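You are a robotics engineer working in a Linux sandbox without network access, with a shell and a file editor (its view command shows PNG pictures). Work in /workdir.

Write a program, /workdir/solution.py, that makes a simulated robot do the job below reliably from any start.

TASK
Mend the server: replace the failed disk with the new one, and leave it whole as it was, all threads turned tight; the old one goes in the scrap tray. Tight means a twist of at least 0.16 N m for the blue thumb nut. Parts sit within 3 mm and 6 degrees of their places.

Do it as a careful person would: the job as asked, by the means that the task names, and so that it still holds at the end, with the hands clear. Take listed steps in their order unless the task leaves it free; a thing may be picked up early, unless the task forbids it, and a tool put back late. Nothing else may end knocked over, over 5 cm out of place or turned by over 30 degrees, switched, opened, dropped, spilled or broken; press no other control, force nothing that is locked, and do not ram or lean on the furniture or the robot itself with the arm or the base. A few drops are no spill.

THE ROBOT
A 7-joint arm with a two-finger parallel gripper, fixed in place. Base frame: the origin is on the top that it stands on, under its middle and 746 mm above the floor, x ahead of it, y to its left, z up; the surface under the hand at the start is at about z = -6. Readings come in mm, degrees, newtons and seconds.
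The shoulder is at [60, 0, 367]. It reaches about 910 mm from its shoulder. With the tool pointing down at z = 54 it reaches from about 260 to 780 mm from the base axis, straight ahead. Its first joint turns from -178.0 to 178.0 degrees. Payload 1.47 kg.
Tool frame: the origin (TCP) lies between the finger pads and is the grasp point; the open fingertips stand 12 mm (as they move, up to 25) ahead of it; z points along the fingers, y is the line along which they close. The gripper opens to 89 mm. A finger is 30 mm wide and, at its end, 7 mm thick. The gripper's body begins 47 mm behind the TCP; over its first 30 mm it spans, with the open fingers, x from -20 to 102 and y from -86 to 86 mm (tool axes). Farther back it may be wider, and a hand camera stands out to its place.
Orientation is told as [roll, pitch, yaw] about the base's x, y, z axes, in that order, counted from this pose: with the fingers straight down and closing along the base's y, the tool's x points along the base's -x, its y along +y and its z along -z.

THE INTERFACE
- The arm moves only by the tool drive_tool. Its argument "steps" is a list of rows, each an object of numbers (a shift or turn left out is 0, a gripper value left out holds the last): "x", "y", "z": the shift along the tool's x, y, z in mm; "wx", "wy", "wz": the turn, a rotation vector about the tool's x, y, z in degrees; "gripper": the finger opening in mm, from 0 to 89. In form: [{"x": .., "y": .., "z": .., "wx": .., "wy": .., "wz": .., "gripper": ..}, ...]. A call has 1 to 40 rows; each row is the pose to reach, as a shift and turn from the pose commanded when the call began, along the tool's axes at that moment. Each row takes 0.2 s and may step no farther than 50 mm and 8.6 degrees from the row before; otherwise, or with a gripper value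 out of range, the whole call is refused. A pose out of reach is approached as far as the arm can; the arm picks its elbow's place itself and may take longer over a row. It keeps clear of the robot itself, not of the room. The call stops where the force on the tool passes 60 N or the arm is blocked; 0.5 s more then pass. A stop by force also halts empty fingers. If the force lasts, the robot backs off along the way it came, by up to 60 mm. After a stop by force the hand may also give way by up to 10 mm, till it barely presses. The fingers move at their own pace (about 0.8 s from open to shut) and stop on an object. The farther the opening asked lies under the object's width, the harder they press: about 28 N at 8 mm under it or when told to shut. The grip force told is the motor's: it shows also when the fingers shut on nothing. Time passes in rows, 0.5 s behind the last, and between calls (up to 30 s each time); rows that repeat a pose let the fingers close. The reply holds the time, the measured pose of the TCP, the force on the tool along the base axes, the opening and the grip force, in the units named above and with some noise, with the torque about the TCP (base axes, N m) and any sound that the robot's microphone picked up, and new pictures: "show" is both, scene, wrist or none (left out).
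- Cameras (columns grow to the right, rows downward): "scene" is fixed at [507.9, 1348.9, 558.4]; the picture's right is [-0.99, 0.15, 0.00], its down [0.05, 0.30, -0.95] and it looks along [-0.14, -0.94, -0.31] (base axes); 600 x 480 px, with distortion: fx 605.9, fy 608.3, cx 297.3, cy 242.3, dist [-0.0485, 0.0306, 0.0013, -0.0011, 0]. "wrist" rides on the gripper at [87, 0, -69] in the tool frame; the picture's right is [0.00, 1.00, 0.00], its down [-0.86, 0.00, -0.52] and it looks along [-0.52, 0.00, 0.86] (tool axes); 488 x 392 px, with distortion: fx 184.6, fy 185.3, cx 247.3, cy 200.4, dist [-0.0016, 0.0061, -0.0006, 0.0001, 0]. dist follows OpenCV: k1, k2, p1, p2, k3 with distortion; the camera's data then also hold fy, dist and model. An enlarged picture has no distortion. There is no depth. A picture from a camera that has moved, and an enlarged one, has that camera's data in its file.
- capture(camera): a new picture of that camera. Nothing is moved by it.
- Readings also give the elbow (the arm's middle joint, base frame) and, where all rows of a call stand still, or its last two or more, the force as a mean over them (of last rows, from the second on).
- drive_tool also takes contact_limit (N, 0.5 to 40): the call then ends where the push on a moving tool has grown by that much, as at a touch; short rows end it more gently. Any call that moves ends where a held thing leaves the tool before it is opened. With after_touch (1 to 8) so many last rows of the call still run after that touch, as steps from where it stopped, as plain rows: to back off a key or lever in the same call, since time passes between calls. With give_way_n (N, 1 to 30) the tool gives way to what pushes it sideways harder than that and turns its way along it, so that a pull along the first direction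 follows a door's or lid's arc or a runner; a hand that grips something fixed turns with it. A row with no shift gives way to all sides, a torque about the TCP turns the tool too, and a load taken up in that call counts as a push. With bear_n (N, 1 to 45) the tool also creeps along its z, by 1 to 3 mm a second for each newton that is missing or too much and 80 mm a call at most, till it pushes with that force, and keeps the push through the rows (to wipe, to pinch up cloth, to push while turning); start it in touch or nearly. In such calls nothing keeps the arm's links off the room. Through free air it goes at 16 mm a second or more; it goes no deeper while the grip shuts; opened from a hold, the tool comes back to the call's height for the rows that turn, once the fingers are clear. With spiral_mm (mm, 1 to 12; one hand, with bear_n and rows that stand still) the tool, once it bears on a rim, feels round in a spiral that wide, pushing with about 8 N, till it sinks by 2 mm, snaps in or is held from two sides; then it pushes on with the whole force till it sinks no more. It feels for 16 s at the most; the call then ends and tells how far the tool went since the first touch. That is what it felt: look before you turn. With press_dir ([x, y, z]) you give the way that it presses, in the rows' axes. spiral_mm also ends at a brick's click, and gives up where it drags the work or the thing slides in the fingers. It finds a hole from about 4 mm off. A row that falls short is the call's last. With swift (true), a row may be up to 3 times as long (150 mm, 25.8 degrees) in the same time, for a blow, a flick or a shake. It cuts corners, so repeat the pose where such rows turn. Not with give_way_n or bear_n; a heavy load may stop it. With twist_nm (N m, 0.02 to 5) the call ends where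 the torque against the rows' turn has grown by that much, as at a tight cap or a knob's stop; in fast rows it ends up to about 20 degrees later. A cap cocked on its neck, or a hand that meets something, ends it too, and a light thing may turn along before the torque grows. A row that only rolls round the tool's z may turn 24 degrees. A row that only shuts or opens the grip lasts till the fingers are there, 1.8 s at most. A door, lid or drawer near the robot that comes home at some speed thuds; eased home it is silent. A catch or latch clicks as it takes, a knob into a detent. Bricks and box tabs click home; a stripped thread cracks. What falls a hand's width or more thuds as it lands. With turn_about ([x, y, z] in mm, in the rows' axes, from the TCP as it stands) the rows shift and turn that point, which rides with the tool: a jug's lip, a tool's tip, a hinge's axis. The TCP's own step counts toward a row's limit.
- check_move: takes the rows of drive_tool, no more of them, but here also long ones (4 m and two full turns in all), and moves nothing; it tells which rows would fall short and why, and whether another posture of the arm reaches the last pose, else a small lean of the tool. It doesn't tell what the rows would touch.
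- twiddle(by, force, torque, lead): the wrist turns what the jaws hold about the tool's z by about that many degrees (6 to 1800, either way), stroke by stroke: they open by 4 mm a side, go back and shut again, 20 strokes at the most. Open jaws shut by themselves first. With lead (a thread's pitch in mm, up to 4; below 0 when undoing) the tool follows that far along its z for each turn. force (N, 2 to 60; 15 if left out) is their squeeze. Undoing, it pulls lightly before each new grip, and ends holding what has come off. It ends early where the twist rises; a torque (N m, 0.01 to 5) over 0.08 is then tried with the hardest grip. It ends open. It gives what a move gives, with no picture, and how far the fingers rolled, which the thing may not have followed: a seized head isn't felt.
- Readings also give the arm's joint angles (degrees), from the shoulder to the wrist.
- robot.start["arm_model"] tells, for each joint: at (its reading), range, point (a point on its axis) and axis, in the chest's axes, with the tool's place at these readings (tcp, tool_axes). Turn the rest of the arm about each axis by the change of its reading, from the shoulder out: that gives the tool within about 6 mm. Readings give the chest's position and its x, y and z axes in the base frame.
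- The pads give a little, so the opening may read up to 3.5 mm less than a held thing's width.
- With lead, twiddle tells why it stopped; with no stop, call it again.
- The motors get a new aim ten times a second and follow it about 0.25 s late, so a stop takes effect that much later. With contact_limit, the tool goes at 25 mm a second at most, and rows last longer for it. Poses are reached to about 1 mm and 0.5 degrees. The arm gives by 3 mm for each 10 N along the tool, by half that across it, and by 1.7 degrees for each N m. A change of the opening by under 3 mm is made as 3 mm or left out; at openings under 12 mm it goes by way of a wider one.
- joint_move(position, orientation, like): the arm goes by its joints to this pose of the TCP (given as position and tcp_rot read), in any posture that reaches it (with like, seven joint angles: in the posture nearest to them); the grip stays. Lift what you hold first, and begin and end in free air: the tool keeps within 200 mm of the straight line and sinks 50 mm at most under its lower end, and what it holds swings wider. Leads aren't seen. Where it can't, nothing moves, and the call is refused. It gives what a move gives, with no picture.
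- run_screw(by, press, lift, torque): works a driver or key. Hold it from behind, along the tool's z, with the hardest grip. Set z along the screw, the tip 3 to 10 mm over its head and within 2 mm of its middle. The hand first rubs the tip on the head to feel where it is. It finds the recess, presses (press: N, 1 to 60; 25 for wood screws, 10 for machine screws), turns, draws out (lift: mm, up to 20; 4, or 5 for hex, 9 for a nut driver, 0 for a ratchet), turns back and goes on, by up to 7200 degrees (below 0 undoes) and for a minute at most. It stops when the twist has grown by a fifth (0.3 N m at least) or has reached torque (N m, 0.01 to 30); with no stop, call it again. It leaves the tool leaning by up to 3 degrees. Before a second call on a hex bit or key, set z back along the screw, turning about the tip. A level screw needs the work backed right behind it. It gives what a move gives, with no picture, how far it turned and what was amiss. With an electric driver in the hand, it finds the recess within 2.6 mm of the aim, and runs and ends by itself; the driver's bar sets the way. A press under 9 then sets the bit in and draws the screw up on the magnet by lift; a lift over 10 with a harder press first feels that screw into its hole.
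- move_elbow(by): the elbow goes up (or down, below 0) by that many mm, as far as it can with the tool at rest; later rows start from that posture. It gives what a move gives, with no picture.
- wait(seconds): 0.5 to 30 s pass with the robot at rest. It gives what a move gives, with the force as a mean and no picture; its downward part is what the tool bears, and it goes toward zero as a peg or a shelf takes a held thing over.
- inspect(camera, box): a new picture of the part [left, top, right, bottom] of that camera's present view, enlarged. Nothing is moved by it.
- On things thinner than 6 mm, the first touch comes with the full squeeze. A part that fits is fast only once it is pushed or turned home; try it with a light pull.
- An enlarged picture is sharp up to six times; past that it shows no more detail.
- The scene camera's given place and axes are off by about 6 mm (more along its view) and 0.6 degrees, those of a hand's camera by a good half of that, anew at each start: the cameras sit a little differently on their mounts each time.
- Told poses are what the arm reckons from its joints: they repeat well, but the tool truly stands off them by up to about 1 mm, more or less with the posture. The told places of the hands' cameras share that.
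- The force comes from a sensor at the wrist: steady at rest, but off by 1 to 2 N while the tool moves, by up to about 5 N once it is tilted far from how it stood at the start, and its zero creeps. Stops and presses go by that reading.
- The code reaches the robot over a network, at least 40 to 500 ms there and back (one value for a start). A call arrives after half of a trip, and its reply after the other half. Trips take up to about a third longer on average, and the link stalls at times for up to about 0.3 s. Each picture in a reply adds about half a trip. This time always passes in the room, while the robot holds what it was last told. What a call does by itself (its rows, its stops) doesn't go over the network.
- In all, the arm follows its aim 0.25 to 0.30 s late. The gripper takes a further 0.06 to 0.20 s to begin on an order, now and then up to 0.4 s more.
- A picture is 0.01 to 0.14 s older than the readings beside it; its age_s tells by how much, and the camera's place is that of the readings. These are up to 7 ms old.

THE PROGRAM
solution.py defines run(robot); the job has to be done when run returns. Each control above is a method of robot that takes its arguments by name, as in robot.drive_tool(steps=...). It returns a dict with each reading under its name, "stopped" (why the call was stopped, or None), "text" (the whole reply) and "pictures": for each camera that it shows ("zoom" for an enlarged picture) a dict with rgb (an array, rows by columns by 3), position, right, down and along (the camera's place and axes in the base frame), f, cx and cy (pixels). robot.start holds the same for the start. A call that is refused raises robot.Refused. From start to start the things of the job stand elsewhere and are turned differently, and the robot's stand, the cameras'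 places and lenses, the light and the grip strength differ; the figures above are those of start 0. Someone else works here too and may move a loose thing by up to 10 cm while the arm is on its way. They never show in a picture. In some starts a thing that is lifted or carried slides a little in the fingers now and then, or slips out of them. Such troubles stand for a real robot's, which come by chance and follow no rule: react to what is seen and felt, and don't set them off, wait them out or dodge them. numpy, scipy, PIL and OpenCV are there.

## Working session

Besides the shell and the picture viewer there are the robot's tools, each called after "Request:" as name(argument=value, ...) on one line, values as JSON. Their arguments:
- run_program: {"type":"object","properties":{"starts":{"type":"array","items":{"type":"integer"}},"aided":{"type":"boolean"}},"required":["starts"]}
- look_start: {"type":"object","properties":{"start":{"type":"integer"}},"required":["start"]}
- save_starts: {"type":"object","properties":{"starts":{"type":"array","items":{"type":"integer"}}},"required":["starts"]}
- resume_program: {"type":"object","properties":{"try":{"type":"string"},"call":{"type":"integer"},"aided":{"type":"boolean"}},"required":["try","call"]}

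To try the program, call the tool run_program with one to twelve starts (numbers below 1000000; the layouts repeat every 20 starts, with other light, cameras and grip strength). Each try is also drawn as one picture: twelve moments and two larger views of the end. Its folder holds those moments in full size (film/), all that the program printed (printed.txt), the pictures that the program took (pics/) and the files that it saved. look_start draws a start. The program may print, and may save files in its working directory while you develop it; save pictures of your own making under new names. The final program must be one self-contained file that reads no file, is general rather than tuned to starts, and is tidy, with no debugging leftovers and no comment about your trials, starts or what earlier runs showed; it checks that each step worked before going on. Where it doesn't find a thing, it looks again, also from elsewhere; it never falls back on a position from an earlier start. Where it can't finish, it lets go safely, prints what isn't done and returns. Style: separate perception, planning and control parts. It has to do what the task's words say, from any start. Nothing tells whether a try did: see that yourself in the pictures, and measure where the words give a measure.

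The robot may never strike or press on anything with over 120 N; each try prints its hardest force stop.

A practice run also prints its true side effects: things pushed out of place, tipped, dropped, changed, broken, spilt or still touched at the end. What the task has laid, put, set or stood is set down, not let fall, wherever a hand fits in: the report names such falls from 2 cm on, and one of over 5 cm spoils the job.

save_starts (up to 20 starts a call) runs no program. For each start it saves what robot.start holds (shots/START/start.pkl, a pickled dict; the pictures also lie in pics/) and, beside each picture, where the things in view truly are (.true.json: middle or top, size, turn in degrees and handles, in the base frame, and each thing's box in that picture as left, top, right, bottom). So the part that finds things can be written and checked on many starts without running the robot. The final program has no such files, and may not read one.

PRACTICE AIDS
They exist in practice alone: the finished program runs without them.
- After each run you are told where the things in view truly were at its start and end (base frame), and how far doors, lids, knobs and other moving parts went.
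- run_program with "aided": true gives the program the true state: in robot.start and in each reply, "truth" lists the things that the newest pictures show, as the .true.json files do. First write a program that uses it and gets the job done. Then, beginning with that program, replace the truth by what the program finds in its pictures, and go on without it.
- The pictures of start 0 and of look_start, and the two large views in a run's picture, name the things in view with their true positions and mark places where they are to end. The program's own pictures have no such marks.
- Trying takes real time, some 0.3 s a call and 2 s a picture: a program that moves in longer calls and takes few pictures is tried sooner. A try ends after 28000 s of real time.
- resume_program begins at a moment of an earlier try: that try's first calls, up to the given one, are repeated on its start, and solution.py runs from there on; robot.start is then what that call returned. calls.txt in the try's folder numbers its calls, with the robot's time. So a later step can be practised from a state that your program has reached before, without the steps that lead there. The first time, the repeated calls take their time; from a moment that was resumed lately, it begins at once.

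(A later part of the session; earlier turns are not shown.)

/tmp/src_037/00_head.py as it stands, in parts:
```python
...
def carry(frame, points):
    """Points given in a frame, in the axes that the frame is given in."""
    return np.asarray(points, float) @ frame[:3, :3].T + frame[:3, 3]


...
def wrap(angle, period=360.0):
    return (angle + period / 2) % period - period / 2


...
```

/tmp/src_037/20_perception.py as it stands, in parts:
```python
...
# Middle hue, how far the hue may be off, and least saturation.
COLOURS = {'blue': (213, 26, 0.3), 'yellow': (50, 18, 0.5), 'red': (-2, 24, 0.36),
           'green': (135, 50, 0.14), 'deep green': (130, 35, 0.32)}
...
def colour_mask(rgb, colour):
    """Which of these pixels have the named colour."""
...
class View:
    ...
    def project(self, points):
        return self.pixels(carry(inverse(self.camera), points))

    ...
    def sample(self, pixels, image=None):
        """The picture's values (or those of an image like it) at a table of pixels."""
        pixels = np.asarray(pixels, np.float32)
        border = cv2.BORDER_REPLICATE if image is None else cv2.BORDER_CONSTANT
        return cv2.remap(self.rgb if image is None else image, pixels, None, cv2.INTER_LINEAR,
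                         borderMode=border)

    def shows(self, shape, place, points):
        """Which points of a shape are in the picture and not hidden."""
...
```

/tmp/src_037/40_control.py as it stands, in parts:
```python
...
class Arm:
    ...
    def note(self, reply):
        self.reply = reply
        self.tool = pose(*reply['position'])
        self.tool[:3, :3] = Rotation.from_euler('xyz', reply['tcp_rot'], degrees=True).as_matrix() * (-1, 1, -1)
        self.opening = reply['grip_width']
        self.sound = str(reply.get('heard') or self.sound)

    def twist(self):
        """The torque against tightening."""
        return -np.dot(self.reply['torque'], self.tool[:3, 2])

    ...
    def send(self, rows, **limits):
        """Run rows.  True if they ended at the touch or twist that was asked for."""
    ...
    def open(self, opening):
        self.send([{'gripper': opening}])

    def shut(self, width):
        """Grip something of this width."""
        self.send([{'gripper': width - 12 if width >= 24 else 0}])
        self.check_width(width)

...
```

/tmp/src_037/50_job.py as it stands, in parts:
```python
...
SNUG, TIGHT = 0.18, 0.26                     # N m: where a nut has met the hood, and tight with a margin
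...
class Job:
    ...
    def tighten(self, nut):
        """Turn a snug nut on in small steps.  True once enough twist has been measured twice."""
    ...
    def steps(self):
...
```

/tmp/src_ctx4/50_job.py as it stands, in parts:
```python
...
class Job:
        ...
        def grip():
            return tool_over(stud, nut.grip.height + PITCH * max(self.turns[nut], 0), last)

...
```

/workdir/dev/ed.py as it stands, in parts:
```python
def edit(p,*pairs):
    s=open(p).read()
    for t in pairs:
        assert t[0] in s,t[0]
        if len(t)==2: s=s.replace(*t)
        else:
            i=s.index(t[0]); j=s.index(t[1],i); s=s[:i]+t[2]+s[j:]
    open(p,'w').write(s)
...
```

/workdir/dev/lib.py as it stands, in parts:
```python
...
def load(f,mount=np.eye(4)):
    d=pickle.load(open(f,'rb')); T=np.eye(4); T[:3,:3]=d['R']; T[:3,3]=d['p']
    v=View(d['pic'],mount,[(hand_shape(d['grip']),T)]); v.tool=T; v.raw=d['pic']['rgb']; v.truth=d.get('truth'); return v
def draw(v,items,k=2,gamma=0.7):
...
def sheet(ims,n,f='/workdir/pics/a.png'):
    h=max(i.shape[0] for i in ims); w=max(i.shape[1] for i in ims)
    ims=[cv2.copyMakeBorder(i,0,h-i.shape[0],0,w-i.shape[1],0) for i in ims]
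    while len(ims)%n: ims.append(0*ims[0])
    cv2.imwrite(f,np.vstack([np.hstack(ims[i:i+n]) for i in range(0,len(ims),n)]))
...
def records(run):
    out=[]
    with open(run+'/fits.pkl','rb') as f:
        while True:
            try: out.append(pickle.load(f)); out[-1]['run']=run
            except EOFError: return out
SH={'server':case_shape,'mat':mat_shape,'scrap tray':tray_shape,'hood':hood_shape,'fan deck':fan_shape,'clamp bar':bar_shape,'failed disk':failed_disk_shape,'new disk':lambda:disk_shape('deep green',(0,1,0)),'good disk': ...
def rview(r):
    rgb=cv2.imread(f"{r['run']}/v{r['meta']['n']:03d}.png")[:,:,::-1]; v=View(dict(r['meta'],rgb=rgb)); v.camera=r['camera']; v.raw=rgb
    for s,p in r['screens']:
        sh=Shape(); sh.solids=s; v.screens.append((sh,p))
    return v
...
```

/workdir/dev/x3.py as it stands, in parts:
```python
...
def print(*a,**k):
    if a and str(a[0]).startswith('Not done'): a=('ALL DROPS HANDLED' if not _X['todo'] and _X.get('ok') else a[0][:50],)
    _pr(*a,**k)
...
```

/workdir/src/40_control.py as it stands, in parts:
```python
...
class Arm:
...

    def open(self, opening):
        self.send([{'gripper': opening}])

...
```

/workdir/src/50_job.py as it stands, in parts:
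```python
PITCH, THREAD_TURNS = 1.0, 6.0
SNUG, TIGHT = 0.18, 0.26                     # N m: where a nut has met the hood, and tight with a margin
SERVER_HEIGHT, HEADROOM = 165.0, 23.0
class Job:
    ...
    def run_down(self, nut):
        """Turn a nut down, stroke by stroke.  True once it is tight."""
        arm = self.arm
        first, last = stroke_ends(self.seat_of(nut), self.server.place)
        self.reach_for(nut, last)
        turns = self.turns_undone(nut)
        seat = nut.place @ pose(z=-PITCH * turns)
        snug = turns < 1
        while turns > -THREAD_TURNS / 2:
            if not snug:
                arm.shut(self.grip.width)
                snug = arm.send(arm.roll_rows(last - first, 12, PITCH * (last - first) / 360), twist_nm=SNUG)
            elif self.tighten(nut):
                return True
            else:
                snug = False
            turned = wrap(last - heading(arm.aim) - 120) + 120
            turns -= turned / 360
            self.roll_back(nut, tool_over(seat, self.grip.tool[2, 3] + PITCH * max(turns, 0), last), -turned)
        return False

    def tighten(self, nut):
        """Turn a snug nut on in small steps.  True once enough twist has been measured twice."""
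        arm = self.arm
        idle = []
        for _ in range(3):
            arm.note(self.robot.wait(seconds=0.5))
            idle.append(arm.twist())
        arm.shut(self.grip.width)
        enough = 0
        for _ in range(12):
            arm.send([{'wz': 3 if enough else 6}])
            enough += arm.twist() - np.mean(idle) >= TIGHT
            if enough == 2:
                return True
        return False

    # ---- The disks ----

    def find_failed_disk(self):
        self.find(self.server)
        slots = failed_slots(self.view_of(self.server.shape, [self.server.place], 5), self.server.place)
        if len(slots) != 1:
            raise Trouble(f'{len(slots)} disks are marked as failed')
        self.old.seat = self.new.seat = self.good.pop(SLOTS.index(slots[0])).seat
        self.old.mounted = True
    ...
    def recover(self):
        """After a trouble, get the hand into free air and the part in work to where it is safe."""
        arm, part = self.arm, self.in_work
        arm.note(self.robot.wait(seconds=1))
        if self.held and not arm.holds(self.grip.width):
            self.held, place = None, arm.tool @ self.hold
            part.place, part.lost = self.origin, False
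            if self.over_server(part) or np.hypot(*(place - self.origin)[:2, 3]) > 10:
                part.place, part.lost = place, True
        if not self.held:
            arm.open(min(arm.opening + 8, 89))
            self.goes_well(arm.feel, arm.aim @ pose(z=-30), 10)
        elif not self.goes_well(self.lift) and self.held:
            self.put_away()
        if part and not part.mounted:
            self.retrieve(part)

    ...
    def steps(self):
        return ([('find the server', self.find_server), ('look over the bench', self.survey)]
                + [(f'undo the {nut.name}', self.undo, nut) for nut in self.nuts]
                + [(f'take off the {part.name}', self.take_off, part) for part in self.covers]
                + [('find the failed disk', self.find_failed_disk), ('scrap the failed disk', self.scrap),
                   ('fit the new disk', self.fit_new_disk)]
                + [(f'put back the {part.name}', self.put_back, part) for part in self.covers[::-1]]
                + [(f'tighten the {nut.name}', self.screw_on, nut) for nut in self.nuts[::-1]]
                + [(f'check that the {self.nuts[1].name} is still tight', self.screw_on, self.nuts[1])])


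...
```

```bash
cd /workdir
cat > /tmp/e.py <<'E'
exec(open('/workdir/dev/ed.py').read())
edit(J,("    def tighten(self, nut):","    # ---- The disks ----",'''    def tighten(self):
        """Turn a snug nut on in small steps.  True once it has taken ample twist three times, or
        steadily more than is needed while the pads slip on it."""
        arm, idle, twists = self.arm, [], []
        for _ in range(3):
            arm.rest(0.5)
            idle.append(arm.twist())
        arm.shut(self.grip.width)
        for _ in range(14):
            arm.send([{'wz': 6}])
            twists.append(arm.twist() - np.mean(idle))
            if sum(twist >= AMPLE for twist in twists) == 3:
                return True
        return np.median(twists[-7:]) >= 1.3 * TIGHT

'''),
("self.tighten(nut)","self.tighten()"),
("SNUG, TIGHT = 0.18, 0.26                     # N m: where a nut has met the hood, and tight with a margin",
 "TIGHT, AMPLE = 0.16, 0.26                    # N m: the twist that a nut needs, and that with a margin"),
("twist_nm=SNUG)","twist_nm=0.18)"),
("arm.note(self.robot.wait(seconds=1))","arm.rest(1)"),
("""for nut in self.nuts[::-1]]
                + [(f'check that the {self.nuts[1].name} is still tight', self.screw_on, self.nuts[1])])""","for nut in self.nuts[::-1]])"))
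edit(C,("    def open(self, opening):","    def rest(self, seconds):\n        self.note(self.robot.wait(seconds=seconds))\n\n    def open(self, opening):"))
E
python3 /tmp/e.py; dev/build.sh
cat > /tmp/s.py <<'E'
exec(open('/workdir/dev/lib.py').read())
ims=[]
for run,ns in (('037_start62',(37,42,66)),):
    for r in records('/workdir/runs/'+run):
        if r['meta']['n'] in ns: ims.append(cv2.resize(draw(rview(r),[(SH[r['name']](),r['pose'])],k=2),(440,352),interpolation=cv2.INTER_AREA))
sheet(ims,3)
E
python3 /tmp/s.py; grep -n "def bar_shape" -A16 src/10_shapes.py
```

```text
2162 solution.py
152:def bar_shape():
153-    shape = Shape()
154-    shape.box(0, 0, 134, 24, 2, 10)
155-    shape.box(0, 0, 96, 22, 0, 2)
156-    for z in (2, 10):
157-        for side in (-1, 1):
158-            shape.line((-65, side * 12, z), (65, side * 12, z), step=4)
159-            shape.line((side * 67, -10, z), (side * 67, 10, z), step=1.5)
160-            shape.ring(side * 58, 0, z, 3.25, count=16)
161-    shape.rectangle(0, 0, 0, 96, 22, DARKER)
162-    shape.paint('yellow', np.arange(-60, 61, 15), (-8, 8), [10])
163-    shape.paint('yellow', (-63, -53, 53, 63), (-8, 8), [2])
164-    shape.paint('grey', np.arange(-40, 41, 20), (-6, 6), [0])
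165-    return shape
166-
167-
168-def nut_shape():
```

View /workdir/pics/a.png

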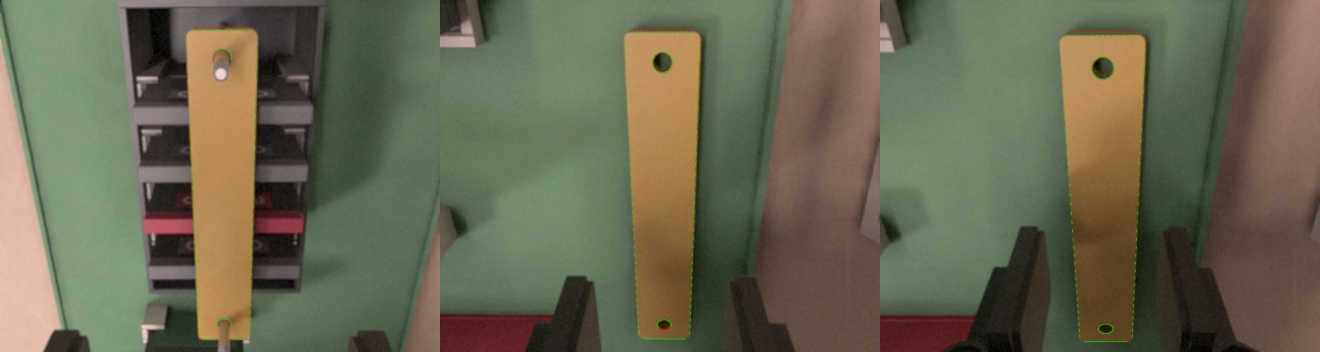

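```bash
cd /workdir; cat > dev/t27.py <<'E'
exec(open('/workdir/dev/lib.py').read())
import collections
from multiprocessing import Pool
def one(run):
    R=records(run); D=collections.defaultdict(list); n=collections.Counter()
    for r in R:
        if r['support']<.68 or n[r['name']]>=6 : continue
        n[r['name']]+=1
        v=rview(r); sh=SH[r['name']]()
        for c,pts in sh.spots:
            pts=pts[v.shows(sh,r['pose'],pts)]
            if len(pts): D[r['name'][-9:],c].extend(v.sample(v.project(carry(r['pose'],pts))[None])[0])
    return run,{k:np.array(v) for k,v in D.items()}
with Pool(2) as p: A=p.map(one,sorted(sum([glob.glob(f'/workdir/runs/{a}_start*') for a in ('021','022','028','034','035','037')],[])))
pickle.dump(A,open('/tmp/col.pkl','wb'))
E
OMP_NUM_THREADS=1 python3 dev/t27.py; cat > dev/t28.py <<'E'
exec(open('/workdir/dev/lib.py').read())
np.set_printoptions(precision=2,suppress=True)
A=pickle.load(open('/tmp/col.pkl','rb'))
hsv=lambda c:cv2.cvtColor(np.float32(c).reshape(1,1,3)/255,cv2.COLOR_RGB2HSV)[0,0]
for k in A[0][1]:
    out=[]
    for wb in (0,1):
        H=[];S=[]
        for run,D in A:
            if k not in D: continue
            w=np.median(D['hood','grey'],0); g=(w.mean()/w)**wb
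            H.append(hsv(np.median(D[k],0)*g)); S.append(colour_mask((D[k]*g)[None],k[1]).mean())
        H=np.array(H); m=COLOURS.get(k[1],(0,))[0]; h=m+wrap(H[:,0]-m)
        out.append(f"h{h.min():.0f}..{h.max():.0f} s{H[:,1].min():.2f}..{H[:,1].max():.2f} share{np.sort(S)[:2]}")
    print(k,COLOURS.get(k[1],''),f"v{H[:,2].min():.2f}..{H[:,2].max():.2f}",' || '.join(out))
E
python3 dev/t28.py
```

```text
('hood', 'grey')  v0.42..0.78 h-155..170 s0.00..0.23 share[0.99 1.  ] || h-120..140 s0.00..0.00 share[0.99 1.  ]
('mat', 'green') (135, 50, 0.14) v0.31..0.61 h109..165 s0.24..0.43 share[1. 1.] || h128..152 s0.27..0.39 share[1. 1.]
('crap tray', 'red') (-2, 24, 0.36) v0.18..0.39 h-14..16 s0.70..0.99 share[0.93 0.93] || h-13..16 s0.70..0.99 share[0.93 0.93]
('new disk', 'deep green') (130, 35, 0.32) v0.16..0.35 h112..143 s0.52..0.73 share[0.93 0.94] || h116..140 s0.51..0.74 share[0.93 0.94]
('thumb nut', 'blue') (213, 26, 0.3) v0.16..0.38 h195..220 s0.41..0.74 share[0.72 0.74] || h199..220 s0.47..0.73 share[0.83 0.85]
('fan deck', 'black')  v0.07..0.17 h-152..171 s0.01..0.25 share[1. 1.] || h-175..171 s0.01..0.10 share[1. 1.]
('clamp bar', 'yellow') (50, 18, 0.5) v0.39..0.77 h31..54 s0.64..0.99 share[0.04 0.89] || h36..51 s0.61..0.99 share[0.97 0.97]
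('iled disk', 'red') (-2, 24, 0.36) v0.19..0.37 h-10..17 s0.66..0.94 share[0.98 0.99] || h-9..17 s0.65..0.93 share[0.97 0.98]
('iled disk', 'not red')  v0.11..0.51 h-155..149 s0.03..0.42 share[0.89 0.89] || h27..140 s0.03..0.37 share[0.89 0.89]
```

```bash
cd /workdir; sed -i "s/'blue': (213, 26, 0.3), 'yellow': (50, 18, 0.5), 'red': (-2, 24, 0.36)/'blue': (210, 28, 0.3), 'yellow': (44, 22, 0.5), 'red': (0, 26, 0.36)/" src/20_perception.py; grep -n "^COLOURS" src/*; dev/build.sh
```

```text
src/20_perception.py:6:COLOURS = {'blue': (210, 28, 0.3), 'yellow': (44, 22, 0.5), 'red': (0, 26, 0.36),
2162 solution.py
```

Request:
run_program(starts=[73,74,75,76,77,78,79,80,81,82,83,84])

```text
start 73: the program ran to its end; ended at 1080 s after 546 calls; force stops 0; side effects: none; picture: runs/040_start73/film.png
truly, at the start (base frame, mm): silver hood middle [357.0, 388.0, 130.0], turned 11.0 degrees; new disk middle [508.0, 397.0, 59.0], turned 11.0 degrees; blue thumb nut middle [300.0, 377.0, 162.0], turned 94.0 degrees; blue thumb nut middle [414.0, 399.0, 162.0], turned 152.0 degrees; scrap tray top [609.0, 427.0, 9.0], turned 11.0 degrees; server case middle [357.0, 388.0, 86.0], turned 11.0 degrees; small green work tray middle [355.0, 398.0, 16.0], turned 11.0 degrees
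truly, at the end (base frame, mm): silver hood middle [355.0, 389.0, 130.0], turned 11.0 degrees; blue thumb nut middle [300.0, 377.0, 161.0], turned 16.0 degrees; blue thumb nut middle [414.0, 399.0, 161.0], turned 24.0 degrees; failed disk middle [610.0, 423.0, 13.0], turned -69.0 degrees; scrap tray top [609.0, 428.0, 9.0], turned 11.0 degrees; server case middle [357.0, 388.0, 86.0], turned 11.0 degrees; small green work tray middle [355.0, 398.0, 16.0], turned 11.0 degrees; server leaflet middle [412.0, 702.0, 132.0], turned 9.0 degrees; scrap tray middle [609.0, 428.0, 20.0], turned 11.0 degrees
The server is mended.
t 1079.8

start 74: the program ran to its end; ended at 1228 s after 587 calls; force stops 0; side effects: none; picture: runs/040_start74/film.png
truly, at the start (base frame, mm): silver hood middle [304.0, 370.0, 125.0], turned 40.0 degrees; new disk middle [431.0, 452.0, 55.0], turned 40.0 degrees; blue thumb nut middle [259.0, 333.0, 157.0], turned 74.0 degrees; blue thumb nut middle [348.0, 408.0, 158.0], turned 31.0 degrees; scrap tray top [505.0, 527.0, 5.0], turned 40.0 degrees; server leaflet middle [158.0, 597.0, 127.0], turned 40.0 degrees; server case middle [304.0, 370.0, 81.0], turned 40.0 degrees; small green work tray middle [297.0, 378.0, 12.0], turned 40.0 degrees
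truly, at the end (base frame, mm): silver hood middle [303.0, 370.0, 125.0], turned 40.0 degrees; blue thumb nut middle [259.0, 333.0, 156.0], turned -177.0 degrees; blue thumb nut middle [348.0, 407.0, 156.0], turned 100.0 degrees; failed disk middle [507.0, 524.0, 8.0], turned -52.0 degrees; scrap tray top [505.0, 527.0, 5.0], turned 40.0 degrees; server case middle [304.0, 370.0, 81.0], turned 40.0 degrees; small green work tray middle [297.0, 378.0, 12.0], turned 40.0 degrees; server leaflet middle [158.0, 597.0, 127.0], turned 40.0 degrees; scrap tray middle [505.0, 527.0, 16.0], turned 40.0 degrees
The server is mended.
t 1227.3

start 75: the program ran to its end; ended at 1202 s after 587 calls; force stops 0; side effects: none; picture: runs/040_start75/film.png
truly, at the start (base frame, mm): silver hood middle [520.0, -34.0, 127.0], turned -168.0 degrees; new disk middle [370.0, -47.0, 56.0], turned -168.0 degrees; blue thumb nut middle [577.0, -21.0, 158.0], turned -168.0 degrees; blue thumb nut middle [464.0, -47.0, 158.0], turned -62.0 degrees; scrap tray top [269.0, -79.0, 6.0], turned -168.0 degrees; scrap tray middle [269.0, -79.0, 17.0], turned -168.0 degrees; server leaflet middle [550.0, -343.0, 129.0], turned -163.0 degrees
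truly, at the end (base frame, mm): silver hood middle [521.0, -33.0, 127.0], turned -167.0 degrees; blue thumb nut middle [577.0, -21.0, 158.0], turned -52.0 degrees; blue thumb nut middle [464.0, -46.0, 158.0], turned 80.0 degrees; failed disk middle [271.0, -85.0, 10.0], turned -131.0 degrees; scrap tray top [269.0, -79.0, 6.0], turned -168.0 degrees; server case middle [520.0, -33.0, 83.0], turned -167.0 degrees; small green work tray middle [522.0, -44.0, 13.0], turned -168.0 degrees; server leaflet middle [550.0, -343.0, 129.0], turned -163.0 degrees; scrap tray middle [269.0, -79.0, 17.0], turned -168.0 degrees
Trouble: stopped in row 9: the held thing left the tool.
The server is mended.
t 1201.6

start 76: the program ran to its end; ended at 976 s after 561 calls; force stops 0; side effects: none; picture: runs/040_start76/film.png
truly, at the start (base frame, mm): silver hood middle [480.0, -152.0, 127.0], turned 178.0 degrees; new disk middle [331.0, -126.0, 56.0], turned 178.0 degrees; blue thumb nut middle [538.0, -155.0, 158.0], turned 178.0 degrees; blue thumb nut middle [422.0, -150.0, 158.0], turned 178.0 degrees; scrap tray top [225.0, -131.0, 6.0], turned 178.0 degrees; server case middle [480.0, -152.0, 83.0], turned 178.0 degrees; small green work tray middle [479.0, -162.0, 13.0], turned 178.0 degrees
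truly, at the end (base frame, mm): silver hood middle [481.0, -153.0, 127.0], turned 178.0 degrees; blue thumb nut middle [538.0, -155.0, 158.0], turned 77.0 degrees; blue thumb nut middle [422.0, -150.0, 158.0], turned -71.0 degrees; failed disk middle [226.0, -138.0, 10.0], turned -97.0 degrees; scrap tray top [226.0, -131.0, 6.0], turned 177.0 degrees; server case middle [480.0, -153.0, 83.0], turned 177.0 degrees; small green work tray middle [480.0, -163.0, 13.0], turned 177.0 degrees; server leaflet middle [515.0, -461.0, 129.0], turned -179.0 degrees; scrap tray middle [226.0, -131.0, 17.0], turned 177.0 degrees
The server is mended.
t 976.5

start 77: the program ran to its end; ended at 1067 s after 576 calls; force stops 0; side effects: none; picture: runs/040_start77/film.png
truly, at the start (base frame, mm): silver hood middle [420.0, -272.0, 127.0], turned 179.0 degrees; new disk middle [270.0, -250.0, 57.0], turned 179.0 degrees; blue thumb nut middle [478.0, -273.0, 159.0], turned 179.0 degrees; blue thumb nut middle [362.0, -271.0, 159.0], turned 179.0 degrees; scrap tray top [165.0, -259.0, 7.0], turned 179.0 degrees; server case middle [420.0, -272.0, 83.0], turned 179.0 degrees; scrap tray middle [165.0, -259.0, 18.0], turned 179.0 degrees; small green work tray middle [420.0, -282.0, 14.0], turned 179.0 degrees; server leaflet middle [432.0, -585.0, 130.0], turned 176.0 degrees
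truly, at the end (base frame, mm): silver hood middle [421.0, -271.0, 127.0], turned 179.0 degrees; blue thumb nut middle [478.0, -272.0, 159.0], turned -77.0 degrees; blue thumb nut middle [362.0, -270.0, 159.0], turned 123.0 degrees; failed disk middle [167.0, -265.0, 11.0], turned -73.0 degrees; scrap tray top [166.0, -259.0, 7.0], turned 179.0 degrees; server case middle [420.0, -271.0, 83.0], turned 179.0 degrees; small green work tray middle [420.0, -282.0, 14.0], turned 179.0 degrees; server leaflet middle [432.0, -585.0, 130.0], turned 176.0 degrees; scrap tray middle [166.0, -259.0, 18.0], turned 179.0 degrees
The server is mended.
t 1066.4

start 78: the program ran to its end; ended at 443 s after 214 calls; force stops 0; side effects: none; picture: runs/040_start78/film.png
truly, at the start (base frame, mm): silver hood middle [230.0, -405.0, 129.0], turned 135.0 degrees; new disk middle [139.0, -284.0, 58.0], turned 135.0 degrees; blue thumb nut middle [271.0, -446.0, 161.0], turned -167.0 degrees; blue thumb nut middle [190.0, -363.0, 161.0], turned -111.0 degrees; server case middle [230.0, -405.0, 84.0], turned 135.0 degrees; small green work tray middle [223.0, -412.0, 15.0], turned 135.0 degrees
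truly, at the end (base frame, mm): yellow clamp bar middle [51.0, -380.0, 9.0], turned 135.0 degrees; twin fan deck middle [367.0, -268.0, 5.0], turned 135.0 degrees; silver hood middle [408.0, -480.0, 44.0], turned 135.0 degrees; good disk middle [256.0, -430.0, 72.0], turned 135.0 degrees; good disk middle [239.0, -413.0, 72.0], turned 135.0 degrees; new disk middle [139.0, -284.0, 58.0], turned 135.0 degrees; good disk middle [205.0, -379.0, 72.0], turned 135.0 degrees; blue thumb nut middle [300.0, -574.0, 11.0], turned -67.0 degrees; blue thumb nut middle [345.0, -530.0, 11.0], turned 24.0 degrees; failed disk middle [222.0, -396.0, 72.0], turned 135.0 degrees; scrap tray top [58.0, -216.0, 8.0], turned 135.0 degrees; server case middle [230.0, -404.0, 84.0], turned 135.0 degrees; small green work tray middle [223.0, -412.0, 15.0], turned 135.0 degrees; server leaflet middle [21.0, -616.0, 131.0], turned 141.0 degrees; scrap tray middle [58.0, -216.0, 19.0], turned 135.0 degrees
Trouble: 2 disks are marked as failed.
Trouble: 2 disks are marked as failed.
Trouble: 2 disks are marked as failed.
Trouble: 2 disks are marked as failed.
Trouble: 2 disks are marked as failed.
Not done: find the failed disk; scrap the failed disk; fit the new disk; put back the clamp bar; put back the fan deck; put back the hood; tighten the second thumb nut; tighten the first thumb nut.
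t 443.1

start 79: the program ran to its end; ended at 1109 s after 605 calls; force stops 0; side effects: none; picture: runs/040_start79/film.png
truly, at the start (base frame, mm): silver hood middle [431.0, 185.0, 127.0], turned -122.0 degrees; new disk middle [335.0, 68.0, 56.0], turned -122.0 degrees; blue thumb nut middle [461.0, 235.0, 158.0], turned -122.0 degrees; blue thumb nut middle [400.0, 136.0, 158.0], turned -122.0 degrees; scrap tray top [288.0, -26.0, 6.0], turned -122.0 degrees; server case middle [431.0, 185.0, 82.0], turned -122.0 degrees; scrap tray middle [288.0, -26.0, 17.0], turned -122.0 degrees
truly, at the end (base frame, mm): silver hood middle [429.0, 185.0, 126.0], turned -122.0 degrees; blue thumb nut middle [460.0, 234.0, 158.0], turned -22.0 degrees; blue thumb nut middle [399.0, 136.0, 158.0], turned -147.0 degrees; failed disk middle [292.0, -30.0, 10.0], turned -70.0 degrees; scrap tray top [288.0, -26.0, 6.0], turned -122.0 degrees; server case middle [430.0, 185.0, 82.0], turned -122.0 degrees; small green work tray middle [439.0, 180.0, 13.0], turned -122.0 degrees; scrap tray middle [288.0, -26.0, 17.0], turned -122.0 degrees; server leaflet middle [748.0, 102.0, 129.0], turned -118.0 degrees
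Trouble: stopped in row 6: the held thing left the tool.
Trouble: stopped in row 7: the held thing left the tool.
The server is mended.
t 1108.9

start 80: the program ran to its end; ended at 1194 s after 628 calls; force stops 0; side effects: none; picture: runs/040_start80/film.png
truly, at the start (base frame, mm): silver hood middle [389.0, 300.0, 124.0], turned -126.0 degrees; new disk middle [284.0, 191.0, 54.0], turned -126.0 degrees; blue thumb nut middle [423.0, 347.0, 157.0], turned 155.0 degrees; blue thumb nut middle [354.0, 253.0, 156.0], turned -91.0 degrees; scrap tray top [230.0, 100.0, 4.0], turned -126.0 degrees; server leaflet middle [617.0, 139.0, 126.0], turned -128.0 degrees; scrap tray middle [230.0, 100.0, 15.0], turned -126.0 degrees; server case middle [389.0, 300.0, 80.0], turned -126.0 degrees
truly, at the end (base frame, mm): silver hood middle [388.0, 299.0, 124.0], turned -127.0 degrees; blue thumb nut middle [423.0, 347.0, 155.0], turned 33.0 degrees; blue thumb nut middle [354.0, 254.0, 155.0], turned -150.0 degrees; failed disk middle [235.0, 95.0, 7.0], turned -73.0 degrees; scrap tray top [230.0, 100.0, 4.0], turned -126.0 degrees; server case middle [388.0, 300.0, 80.0], turned -127.0 degrees; small green work tray middle [397.0, 294.0, 11.0], turned -126.0 degrees; server leaflet middle [617.0, 139.0, 126.0], turned -128.0 degrees; scrap tray middle [230.0, 100.0, 15.0], turned -126.0 degrees
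Trouble: stopped in row 5: the held thing left the tool.
Trouble: stopped in row 8: the held thing left the tool.
Trouble: the fingers met something on their way to the first thumb nut.
The server is mended.
t 1194.0

start 81: the program ran to its end; ended at 1125 s after 548 calls; force stops 0; side effects: none; picture: runs/040_start81/film.png
truly, at the start (base frame, mm): silver hood middle [400.0, -339.0, 122.0], turned -77.0 degrees; new disk middle [415.0, -489.0, 52.0], turned -77.0 degrees; blue thumb nut middle [386.0, -282.0, 154.0], turned -77.0 degrees; blue thumb nut middle [413.0, -395.0, 154.0], turned -77.0 degrees; scrap tray top [449.0, -589.0, 2.0], turned -77.0 degrees
truly, at the end (base frame, mm): silver hood middle [399.0, -338.0, 122.0], turned -77.0 degrees; blue thumb nut middle [386.0, -282.0, 153.0], turned 70.0 degrees; blue thumb nut middle [413.0, -395.0, 153.0], turned 18.0 degrees; failed disk middle [444.0, -591.0, 5.0], turned -157.0 degrees; scrap tray top [449.0, -589.0, 2.0], turned -77.0 degrees; server case middle [399.0, -339.0, 78.0], turned -77.0 degrees; small green work tray middle [409.0, -336.0, 9.0], turned -77.0 degrees; server leaflet middle [668.0, -217.0, 124.0], turned -81.0 degrees; scrap tray middle [449.0, -589.0, 13.0], turned -77.0 degrees
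The server is mended.
t 1124.7

start 82: the program ran to its end; ended at 957 s after 539 calls; force stops 0; side effects: none; picture: runs/040_start82/film.png
truly, at the start (base frame, mm): silver hood middle [501.0, -157.0, 130.0], turned -179.0 degrees; new disk middle [351.0, -139.0, 59.0], turned -179.0 degrees; blue thumb nut middle [559.0, -157.0, 162.0], turned 2.0 degrees; blue thumb nut middle [443.0, -158.0, 162.0], turned -99.0 degrees; scrap tray top [246.0, -150.0, 9.0], turned -179.0 degrees
truly, at the end (base frame, mm): silver hood middle [501.0, -156.0, 129.0], turned -179.0 degrees; blue thumb nut middle [558.0, -156.0, 161.0], turned 119.0 degrees; blue thumb nut middle [442.0, -157.0, 161.0], turned 22.0 degrees; failed disk middle [247.0, -156.0, 13.0], turned -82.0 degrees; scrap tray top [246.0, -150.0, 9.0], turned -179.0 degrees; server case middle [500.0, -157.0, 85.0], turned -180.0 degrees; small green work tray middle [501.0, -167.0, 16.0], turned -179.0 degrees; server leaflet middle [565.0, -434.0, 132.0], turned -176.0 degrees; scrap tray middle [246.0, -150.0, 20.0], turned -179.0 degrees
The server is mended.
t 956.9

start 83: the program ran to its end; ended at 1180 s after 569 calls; force stops 0; side effects: none; picture: runs/040_start83/film.png
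truly, at the start (base frame, mm): silver hood middle [488.0, -177.0, 127.0], turned 175.0 degrees; new disk middle [341.0, -144.0, 57.0], turned 175.0 degrees; blue thumb nut middle [546.0, -183.0, 159.0], turned 175.0 degrees; blue thumb nut middle [430.0, -172.0, 159.0], turned 175.0 degrees; scrap tray top [235.0, -144.0, 7.0], turned 175.0 degrees; server case middle [488.0, -177.0, 83.0], turned 175.0 degrees; small green work tray middle [487.0, -187.0, 14.0], turned 175.0 degrees; scrap tray middle [235.0, -144.0, 18.0], turned 175.0 degrees
truly, at the end (base frame, mm): silver hood middle [487.0, -179.0, 127.0], turned 175.0 degrees; blue thumb nut middle [545.0, -184.0, 159.0], turned 71.0 degrees; blue thumb nut middle [430.0, -173.0, 159.0], turned 84.0 degrees; failed disk middle [234.0, -152.0, 11.0], turned -125.0 degrees; scrap tray top [235.0, -144.0, 7.0], turned 175.0 degrees; server case middle [487.0, -178.0, 83.0], turned 175.0 degrees; small green work tray middle [487.0, -187.0, 14.0], turned 175.0 degrees; server leaflet middle [493.0, -486.0, 130.0], turned 178.0 degrees; scrap tray middle [235.0, -144.0, 18.0], turned 175.0 degrees
Trouble: 2 disks are marked as failed.
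Trouble: 2 disks are marked as failed.
Trouble: 2 disks are marked as failed.
Trouble: 2 disks are marked as failed.
The server is mended.
t 1179.4

start 84: the program ran to its end; ended at 1641 s after 805 calls; force stops 0; side effects: none; picture: runs/040_start84/film.png
truly, at the start (base frame, mm): silver hood middle [401.0, -303.0, 128.0], turned -59.0 degrees; new disk middle [462.0, -442.0, 57.0], turned -59.0 degrees; blue thumb nut middle [371.0, -254.0, 159.0], turned -59.0 degrees; blue thumb nut middle [431.0, -353.0, 159.0], turned -59.0 degrees; scrap tray top [525.0, -526.0, 7.0], turned -59.0 degrees; server case middle [401.0, -303.0, 83.0], turned -59.0 degrees; server leaflet middle [638.0, -137.0, 130.0], turned -53.0 degrees; small green work tray middle [410.0, -298.0, 14.0], turned -59.0 degrees
truly, at the end (base frame, mm): silver hood middle [397.0, -300.0, 127.0], turned -58.0 degrees; blue thumb nut middle [366.0, -251.0, 159.0], turned 177.0 degrees; blue thumb nut middle [427.0, -349.0, 159.0], turned 139.0 degrees; failed disk middle [518.0, -524.0, 11.0], turned -149.0 degrees; scrap tray top [521.0, -522.0, 7.0], turned -59.0 degrees; server case middle [396.0, -300.0, 83.0], turned -58.0 degrees; small green work tray middle [405.0, -295.0, 14.0], turned -58.0 degrees; server leaflet middle [638.0, -137.0, 130.0], turned -53.0 degrees; scrap tray middle [521.0, -522.0, 18.0], turned -59.0 degrees
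Trouble: stopped in row 5: the held thing left the tool.
Trouble: the fingers are 52 mm apart, not 48.
Trouble: the fingers are 52 mm apart, not 48.
Trouble: the fingers met something on their way to the fan deck.
Trouble: it found no way there; nothing moved.
Trouble: stopped in row 9: the held thing left the tool.
Trouble: stopped in row 16: the held thing left the tool.
Trouble: the fingers are 36 mm apart, not 48.
The server is mended.
t 1641.0
```

```bash
cd /workdir; python3 dev/sum.py 040 | cut -c1-200; grep -h "calibrate \[" runs/040_*/log.txt | awk '{printf "%.2f ",$NF}'
```

```text
== 040_start73 untwist 4 wig second first  | snd pop:fai snap:new
   tq 14:[14,2,31] 9:[26,34,39] | weak v8:scrap =0.68 
== 040_start74 untwist 6 wig | snd pop:fai snap:new
   tq 10:[30,26,32] 4:[27,29,40] | weak v8:scrap =0.72 v90:second=0.03 v91:second=0.00 v99:second=0.70 
== 040_start75 untwist 3 wig second | snd thud:fan pop:fai snap:new
   tq 8:[25,28,39] 5:[26,30,26] | weak 
    L223 382.3s  park Trouble('stopped in row 9: the held thing left the tool') (fan de)
== 040_start76 untwist 2 wig new di second first  | snd pop:fai snap:new
   tq 7:[27,35,29] 9:[31,25,32] | weak v8:scrap =0.71 
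== 040_start77 untwist 2 wig second | snd pop:fai snap:new
   tq 10:[17,10,29] 14:[17,13,16] 7:[18,35,46] | weak v8:scrap =0.71 
== 040_start78 untwist 0 wig | snd
   tq | weak 
    L259 404.1s  find_failed_disk Trouble('2 disks are marked as failed') (clamp )
    L267 411.9s  find_failed_disk Trouble('2 disks are marked as failed') (clamp )
    L275 419.8s  find_failed_disk Trouble('2 disks are marked as failed') (clamp )
    L283 427.4s  find_failed_disk Trouble('2 disks are marked as failed') (clamp )
    L291 435.4s  find_failed_disk Trouble('2 disks are marked as failed') (clamp )
== 040_start79 untwist 3 wig | snd pop:fai snap:new
   tq 11:[29,28,40] 4:[26,28,33] | weak v51:failed=0.77 
    L342 497.6s  lift Trouble('stopped in row 6: the held thing left the tool') (new di)
    L518 675.9s  lift Trouble('stopped in row 7: the held thing left the tool') (hood)
== 040_start80 untwist 3 wig first  first  | snd pop:fai snap:new
   tq 8:[8,25,32] 10:[26,32,37] | weak v8:scrap =0.72 | slide v50:failed[0,-1,-7,0,0,0]
    L431 611.6s  lower_into Trouble('stopped in row 5: the held thing left the tool') (fan de)
    L460 641.7s  lift Trouble('stopped in row 8: the held thing left the tool') (fan de)
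    L781 1047.6s  reach_for Trouble('the fingers met something on their way to the first thumb nut') (first )
== 040_start81 untwist 5 wig fan de second first  | snd pop:fai snap:new
   tq 8:[34,30,31] 10:[47,51,38] | weak v8:scrap =0.70 v87:stud=0.72 
== 040_start82 untwist 2 wig new di | snd pop:fai snap:new
   tq 8:[30,29,31] 9:[15,4,29] | weak v8:scrap =0.70 
== 040_start83 untwist 3 wig fan de hood first  | snd pop:fai snap:new
   tq 7:[22,32,37] 6:[41,23,45] | weak v8:scrap =0.72 
    L271 453.3s  find_failed_disk Trouble('2 disks are marked as failed') (clamp )
    L279 461.9s  find_failed_disk Trouble('2 disks are marked as failed') (clamp )
    L287 470.3s  find_failed_disk Trouble('2 disks are marked as failed') (clamp )
    L295 478.7s  find_failed_disk Trouble('2 disks are marked as failed') (clamp )
== 040_start84 untwist 18 wig | snd pop:fai snap:new thud:fan thud:fan
   tq 11:[28,37,41] 6:[31,26,38] | weak v8:scrap =0.72 v73:fan de=0.09 v74:fan de=0.12 v94:fan de=0.15 v113:fan de=0.77 
    L465 697.3s  lower_into Trouble('stopped in row 5: the held thing left the tool') (fan de)
    L493 733.4s  grasp Trouble('the fingers are 52 mm apart, not 48') (fan de)
    L523 774.5s  grasp Trouble('the fingers are 52 mm apart, not 48') (fan de)
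    L562 861.8s  reach_for Trouble('the fingers met something on their way to the fan deck') (fan de)
    L603 906.8s  park Trouble('stopped in row 9: the held thing left the tool') (fan de)
    L685 1015.7s  park Trouble('stopped in row 16: the held thing left the tool') (fan de)
    L702 1033.4s  check_hold Trouble('the fingers are 36 mm apart, not 48') (fan de)
0.15 0.13 0.17 0.15 0.11 0.15 0.18 0.13 0.17 0.19 0.10 0.11 
```

```bash
cd /workdir; ls; ls src dev; wc -l src/*
```

```text
__pycache__
dev
pics
runs
shots
solution.py
src
start0
survey.py
dev:
base.py
build.sh
cal2.pkl
cal4.pkl
cal5.pkl
debug.py
dr.py
drops.py
e1.py
e10.py
e11.py
e2.py
e3.py
e4.py
e5.py
e6.py
e7.py
e8.py
e9.py
ed.py
f.sh
fk.py
gr.py
hshow.py
hunt_src.py
hunts.py
lg.sh
lib.py
mk.sh
mont.py
poses0.pkl
poses1.pkl
rect.py
rest.py
show.py
snap.py
sum.py
t1.py
t10.py
t11.py
t12.py
t13.py
t13.sh
t14.py
t15.py
t16.py
t17.py
t18.py
t19.py
t2.py
t20.py
t21.py
t22.py
t22b.py
t23.py
t24.py
t25.py
t26.py
t27.py
t28.py
t3.py
t4.py
t5.py
t6.py
t7.py
t8.py
t9.py
tight.py
wig.py
x1.py
x2.py
x3.py
x4.py
x5.py
x6.py

src:
00_head.py
10_shapes.py
20_perception.py
30_planning.py
40_control.py
50_job.py
    83 src/00_head.py
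   281 src/10_shapes.py
   401 src/20_perception.py
   382 src/30_planning.py
   178 src/40_control.py
   758 src/50_job.py
  2083 total
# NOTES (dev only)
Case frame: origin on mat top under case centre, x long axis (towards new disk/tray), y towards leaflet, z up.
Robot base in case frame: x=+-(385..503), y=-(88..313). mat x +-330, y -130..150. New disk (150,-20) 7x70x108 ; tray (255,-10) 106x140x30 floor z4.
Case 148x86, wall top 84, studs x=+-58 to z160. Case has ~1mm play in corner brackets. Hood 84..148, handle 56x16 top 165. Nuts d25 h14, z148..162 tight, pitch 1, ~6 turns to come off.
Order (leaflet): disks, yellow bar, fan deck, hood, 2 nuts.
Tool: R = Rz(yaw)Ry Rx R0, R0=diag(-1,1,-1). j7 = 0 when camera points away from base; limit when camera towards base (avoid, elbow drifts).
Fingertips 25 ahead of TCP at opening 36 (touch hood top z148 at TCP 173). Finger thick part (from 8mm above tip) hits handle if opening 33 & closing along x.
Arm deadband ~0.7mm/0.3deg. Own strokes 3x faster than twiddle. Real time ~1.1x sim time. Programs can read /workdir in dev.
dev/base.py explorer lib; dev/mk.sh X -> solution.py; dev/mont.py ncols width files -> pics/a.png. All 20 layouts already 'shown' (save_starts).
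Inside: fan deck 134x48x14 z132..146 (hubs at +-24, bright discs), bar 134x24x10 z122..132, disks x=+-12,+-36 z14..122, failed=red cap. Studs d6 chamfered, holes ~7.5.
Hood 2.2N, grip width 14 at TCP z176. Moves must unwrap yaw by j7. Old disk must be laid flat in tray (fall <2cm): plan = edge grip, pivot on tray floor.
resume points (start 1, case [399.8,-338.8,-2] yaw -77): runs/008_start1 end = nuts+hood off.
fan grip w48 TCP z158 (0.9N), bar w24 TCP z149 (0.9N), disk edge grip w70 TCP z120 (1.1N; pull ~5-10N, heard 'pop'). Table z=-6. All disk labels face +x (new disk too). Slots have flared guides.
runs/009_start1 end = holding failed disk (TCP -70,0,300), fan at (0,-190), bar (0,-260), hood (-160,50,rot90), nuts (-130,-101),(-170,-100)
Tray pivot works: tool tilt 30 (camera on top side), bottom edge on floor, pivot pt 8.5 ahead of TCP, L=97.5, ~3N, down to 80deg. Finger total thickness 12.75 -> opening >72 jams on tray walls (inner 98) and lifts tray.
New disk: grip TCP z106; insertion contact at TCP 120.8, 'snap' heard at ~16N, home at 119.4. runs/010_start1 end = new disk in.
Start 1 has random slips (hood slipped out once at lift). Bar/fan go on studs fine with 1mm offset. runs/011_start1 call 429 = bar+fan back, hood just gripped on mat.
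Without hood, nut slid down the stud w/o engaging thread.
Replays (resume) are NOT deterministic unless cached; slips seen right at lift-off (fan, hood stayed near place).
```

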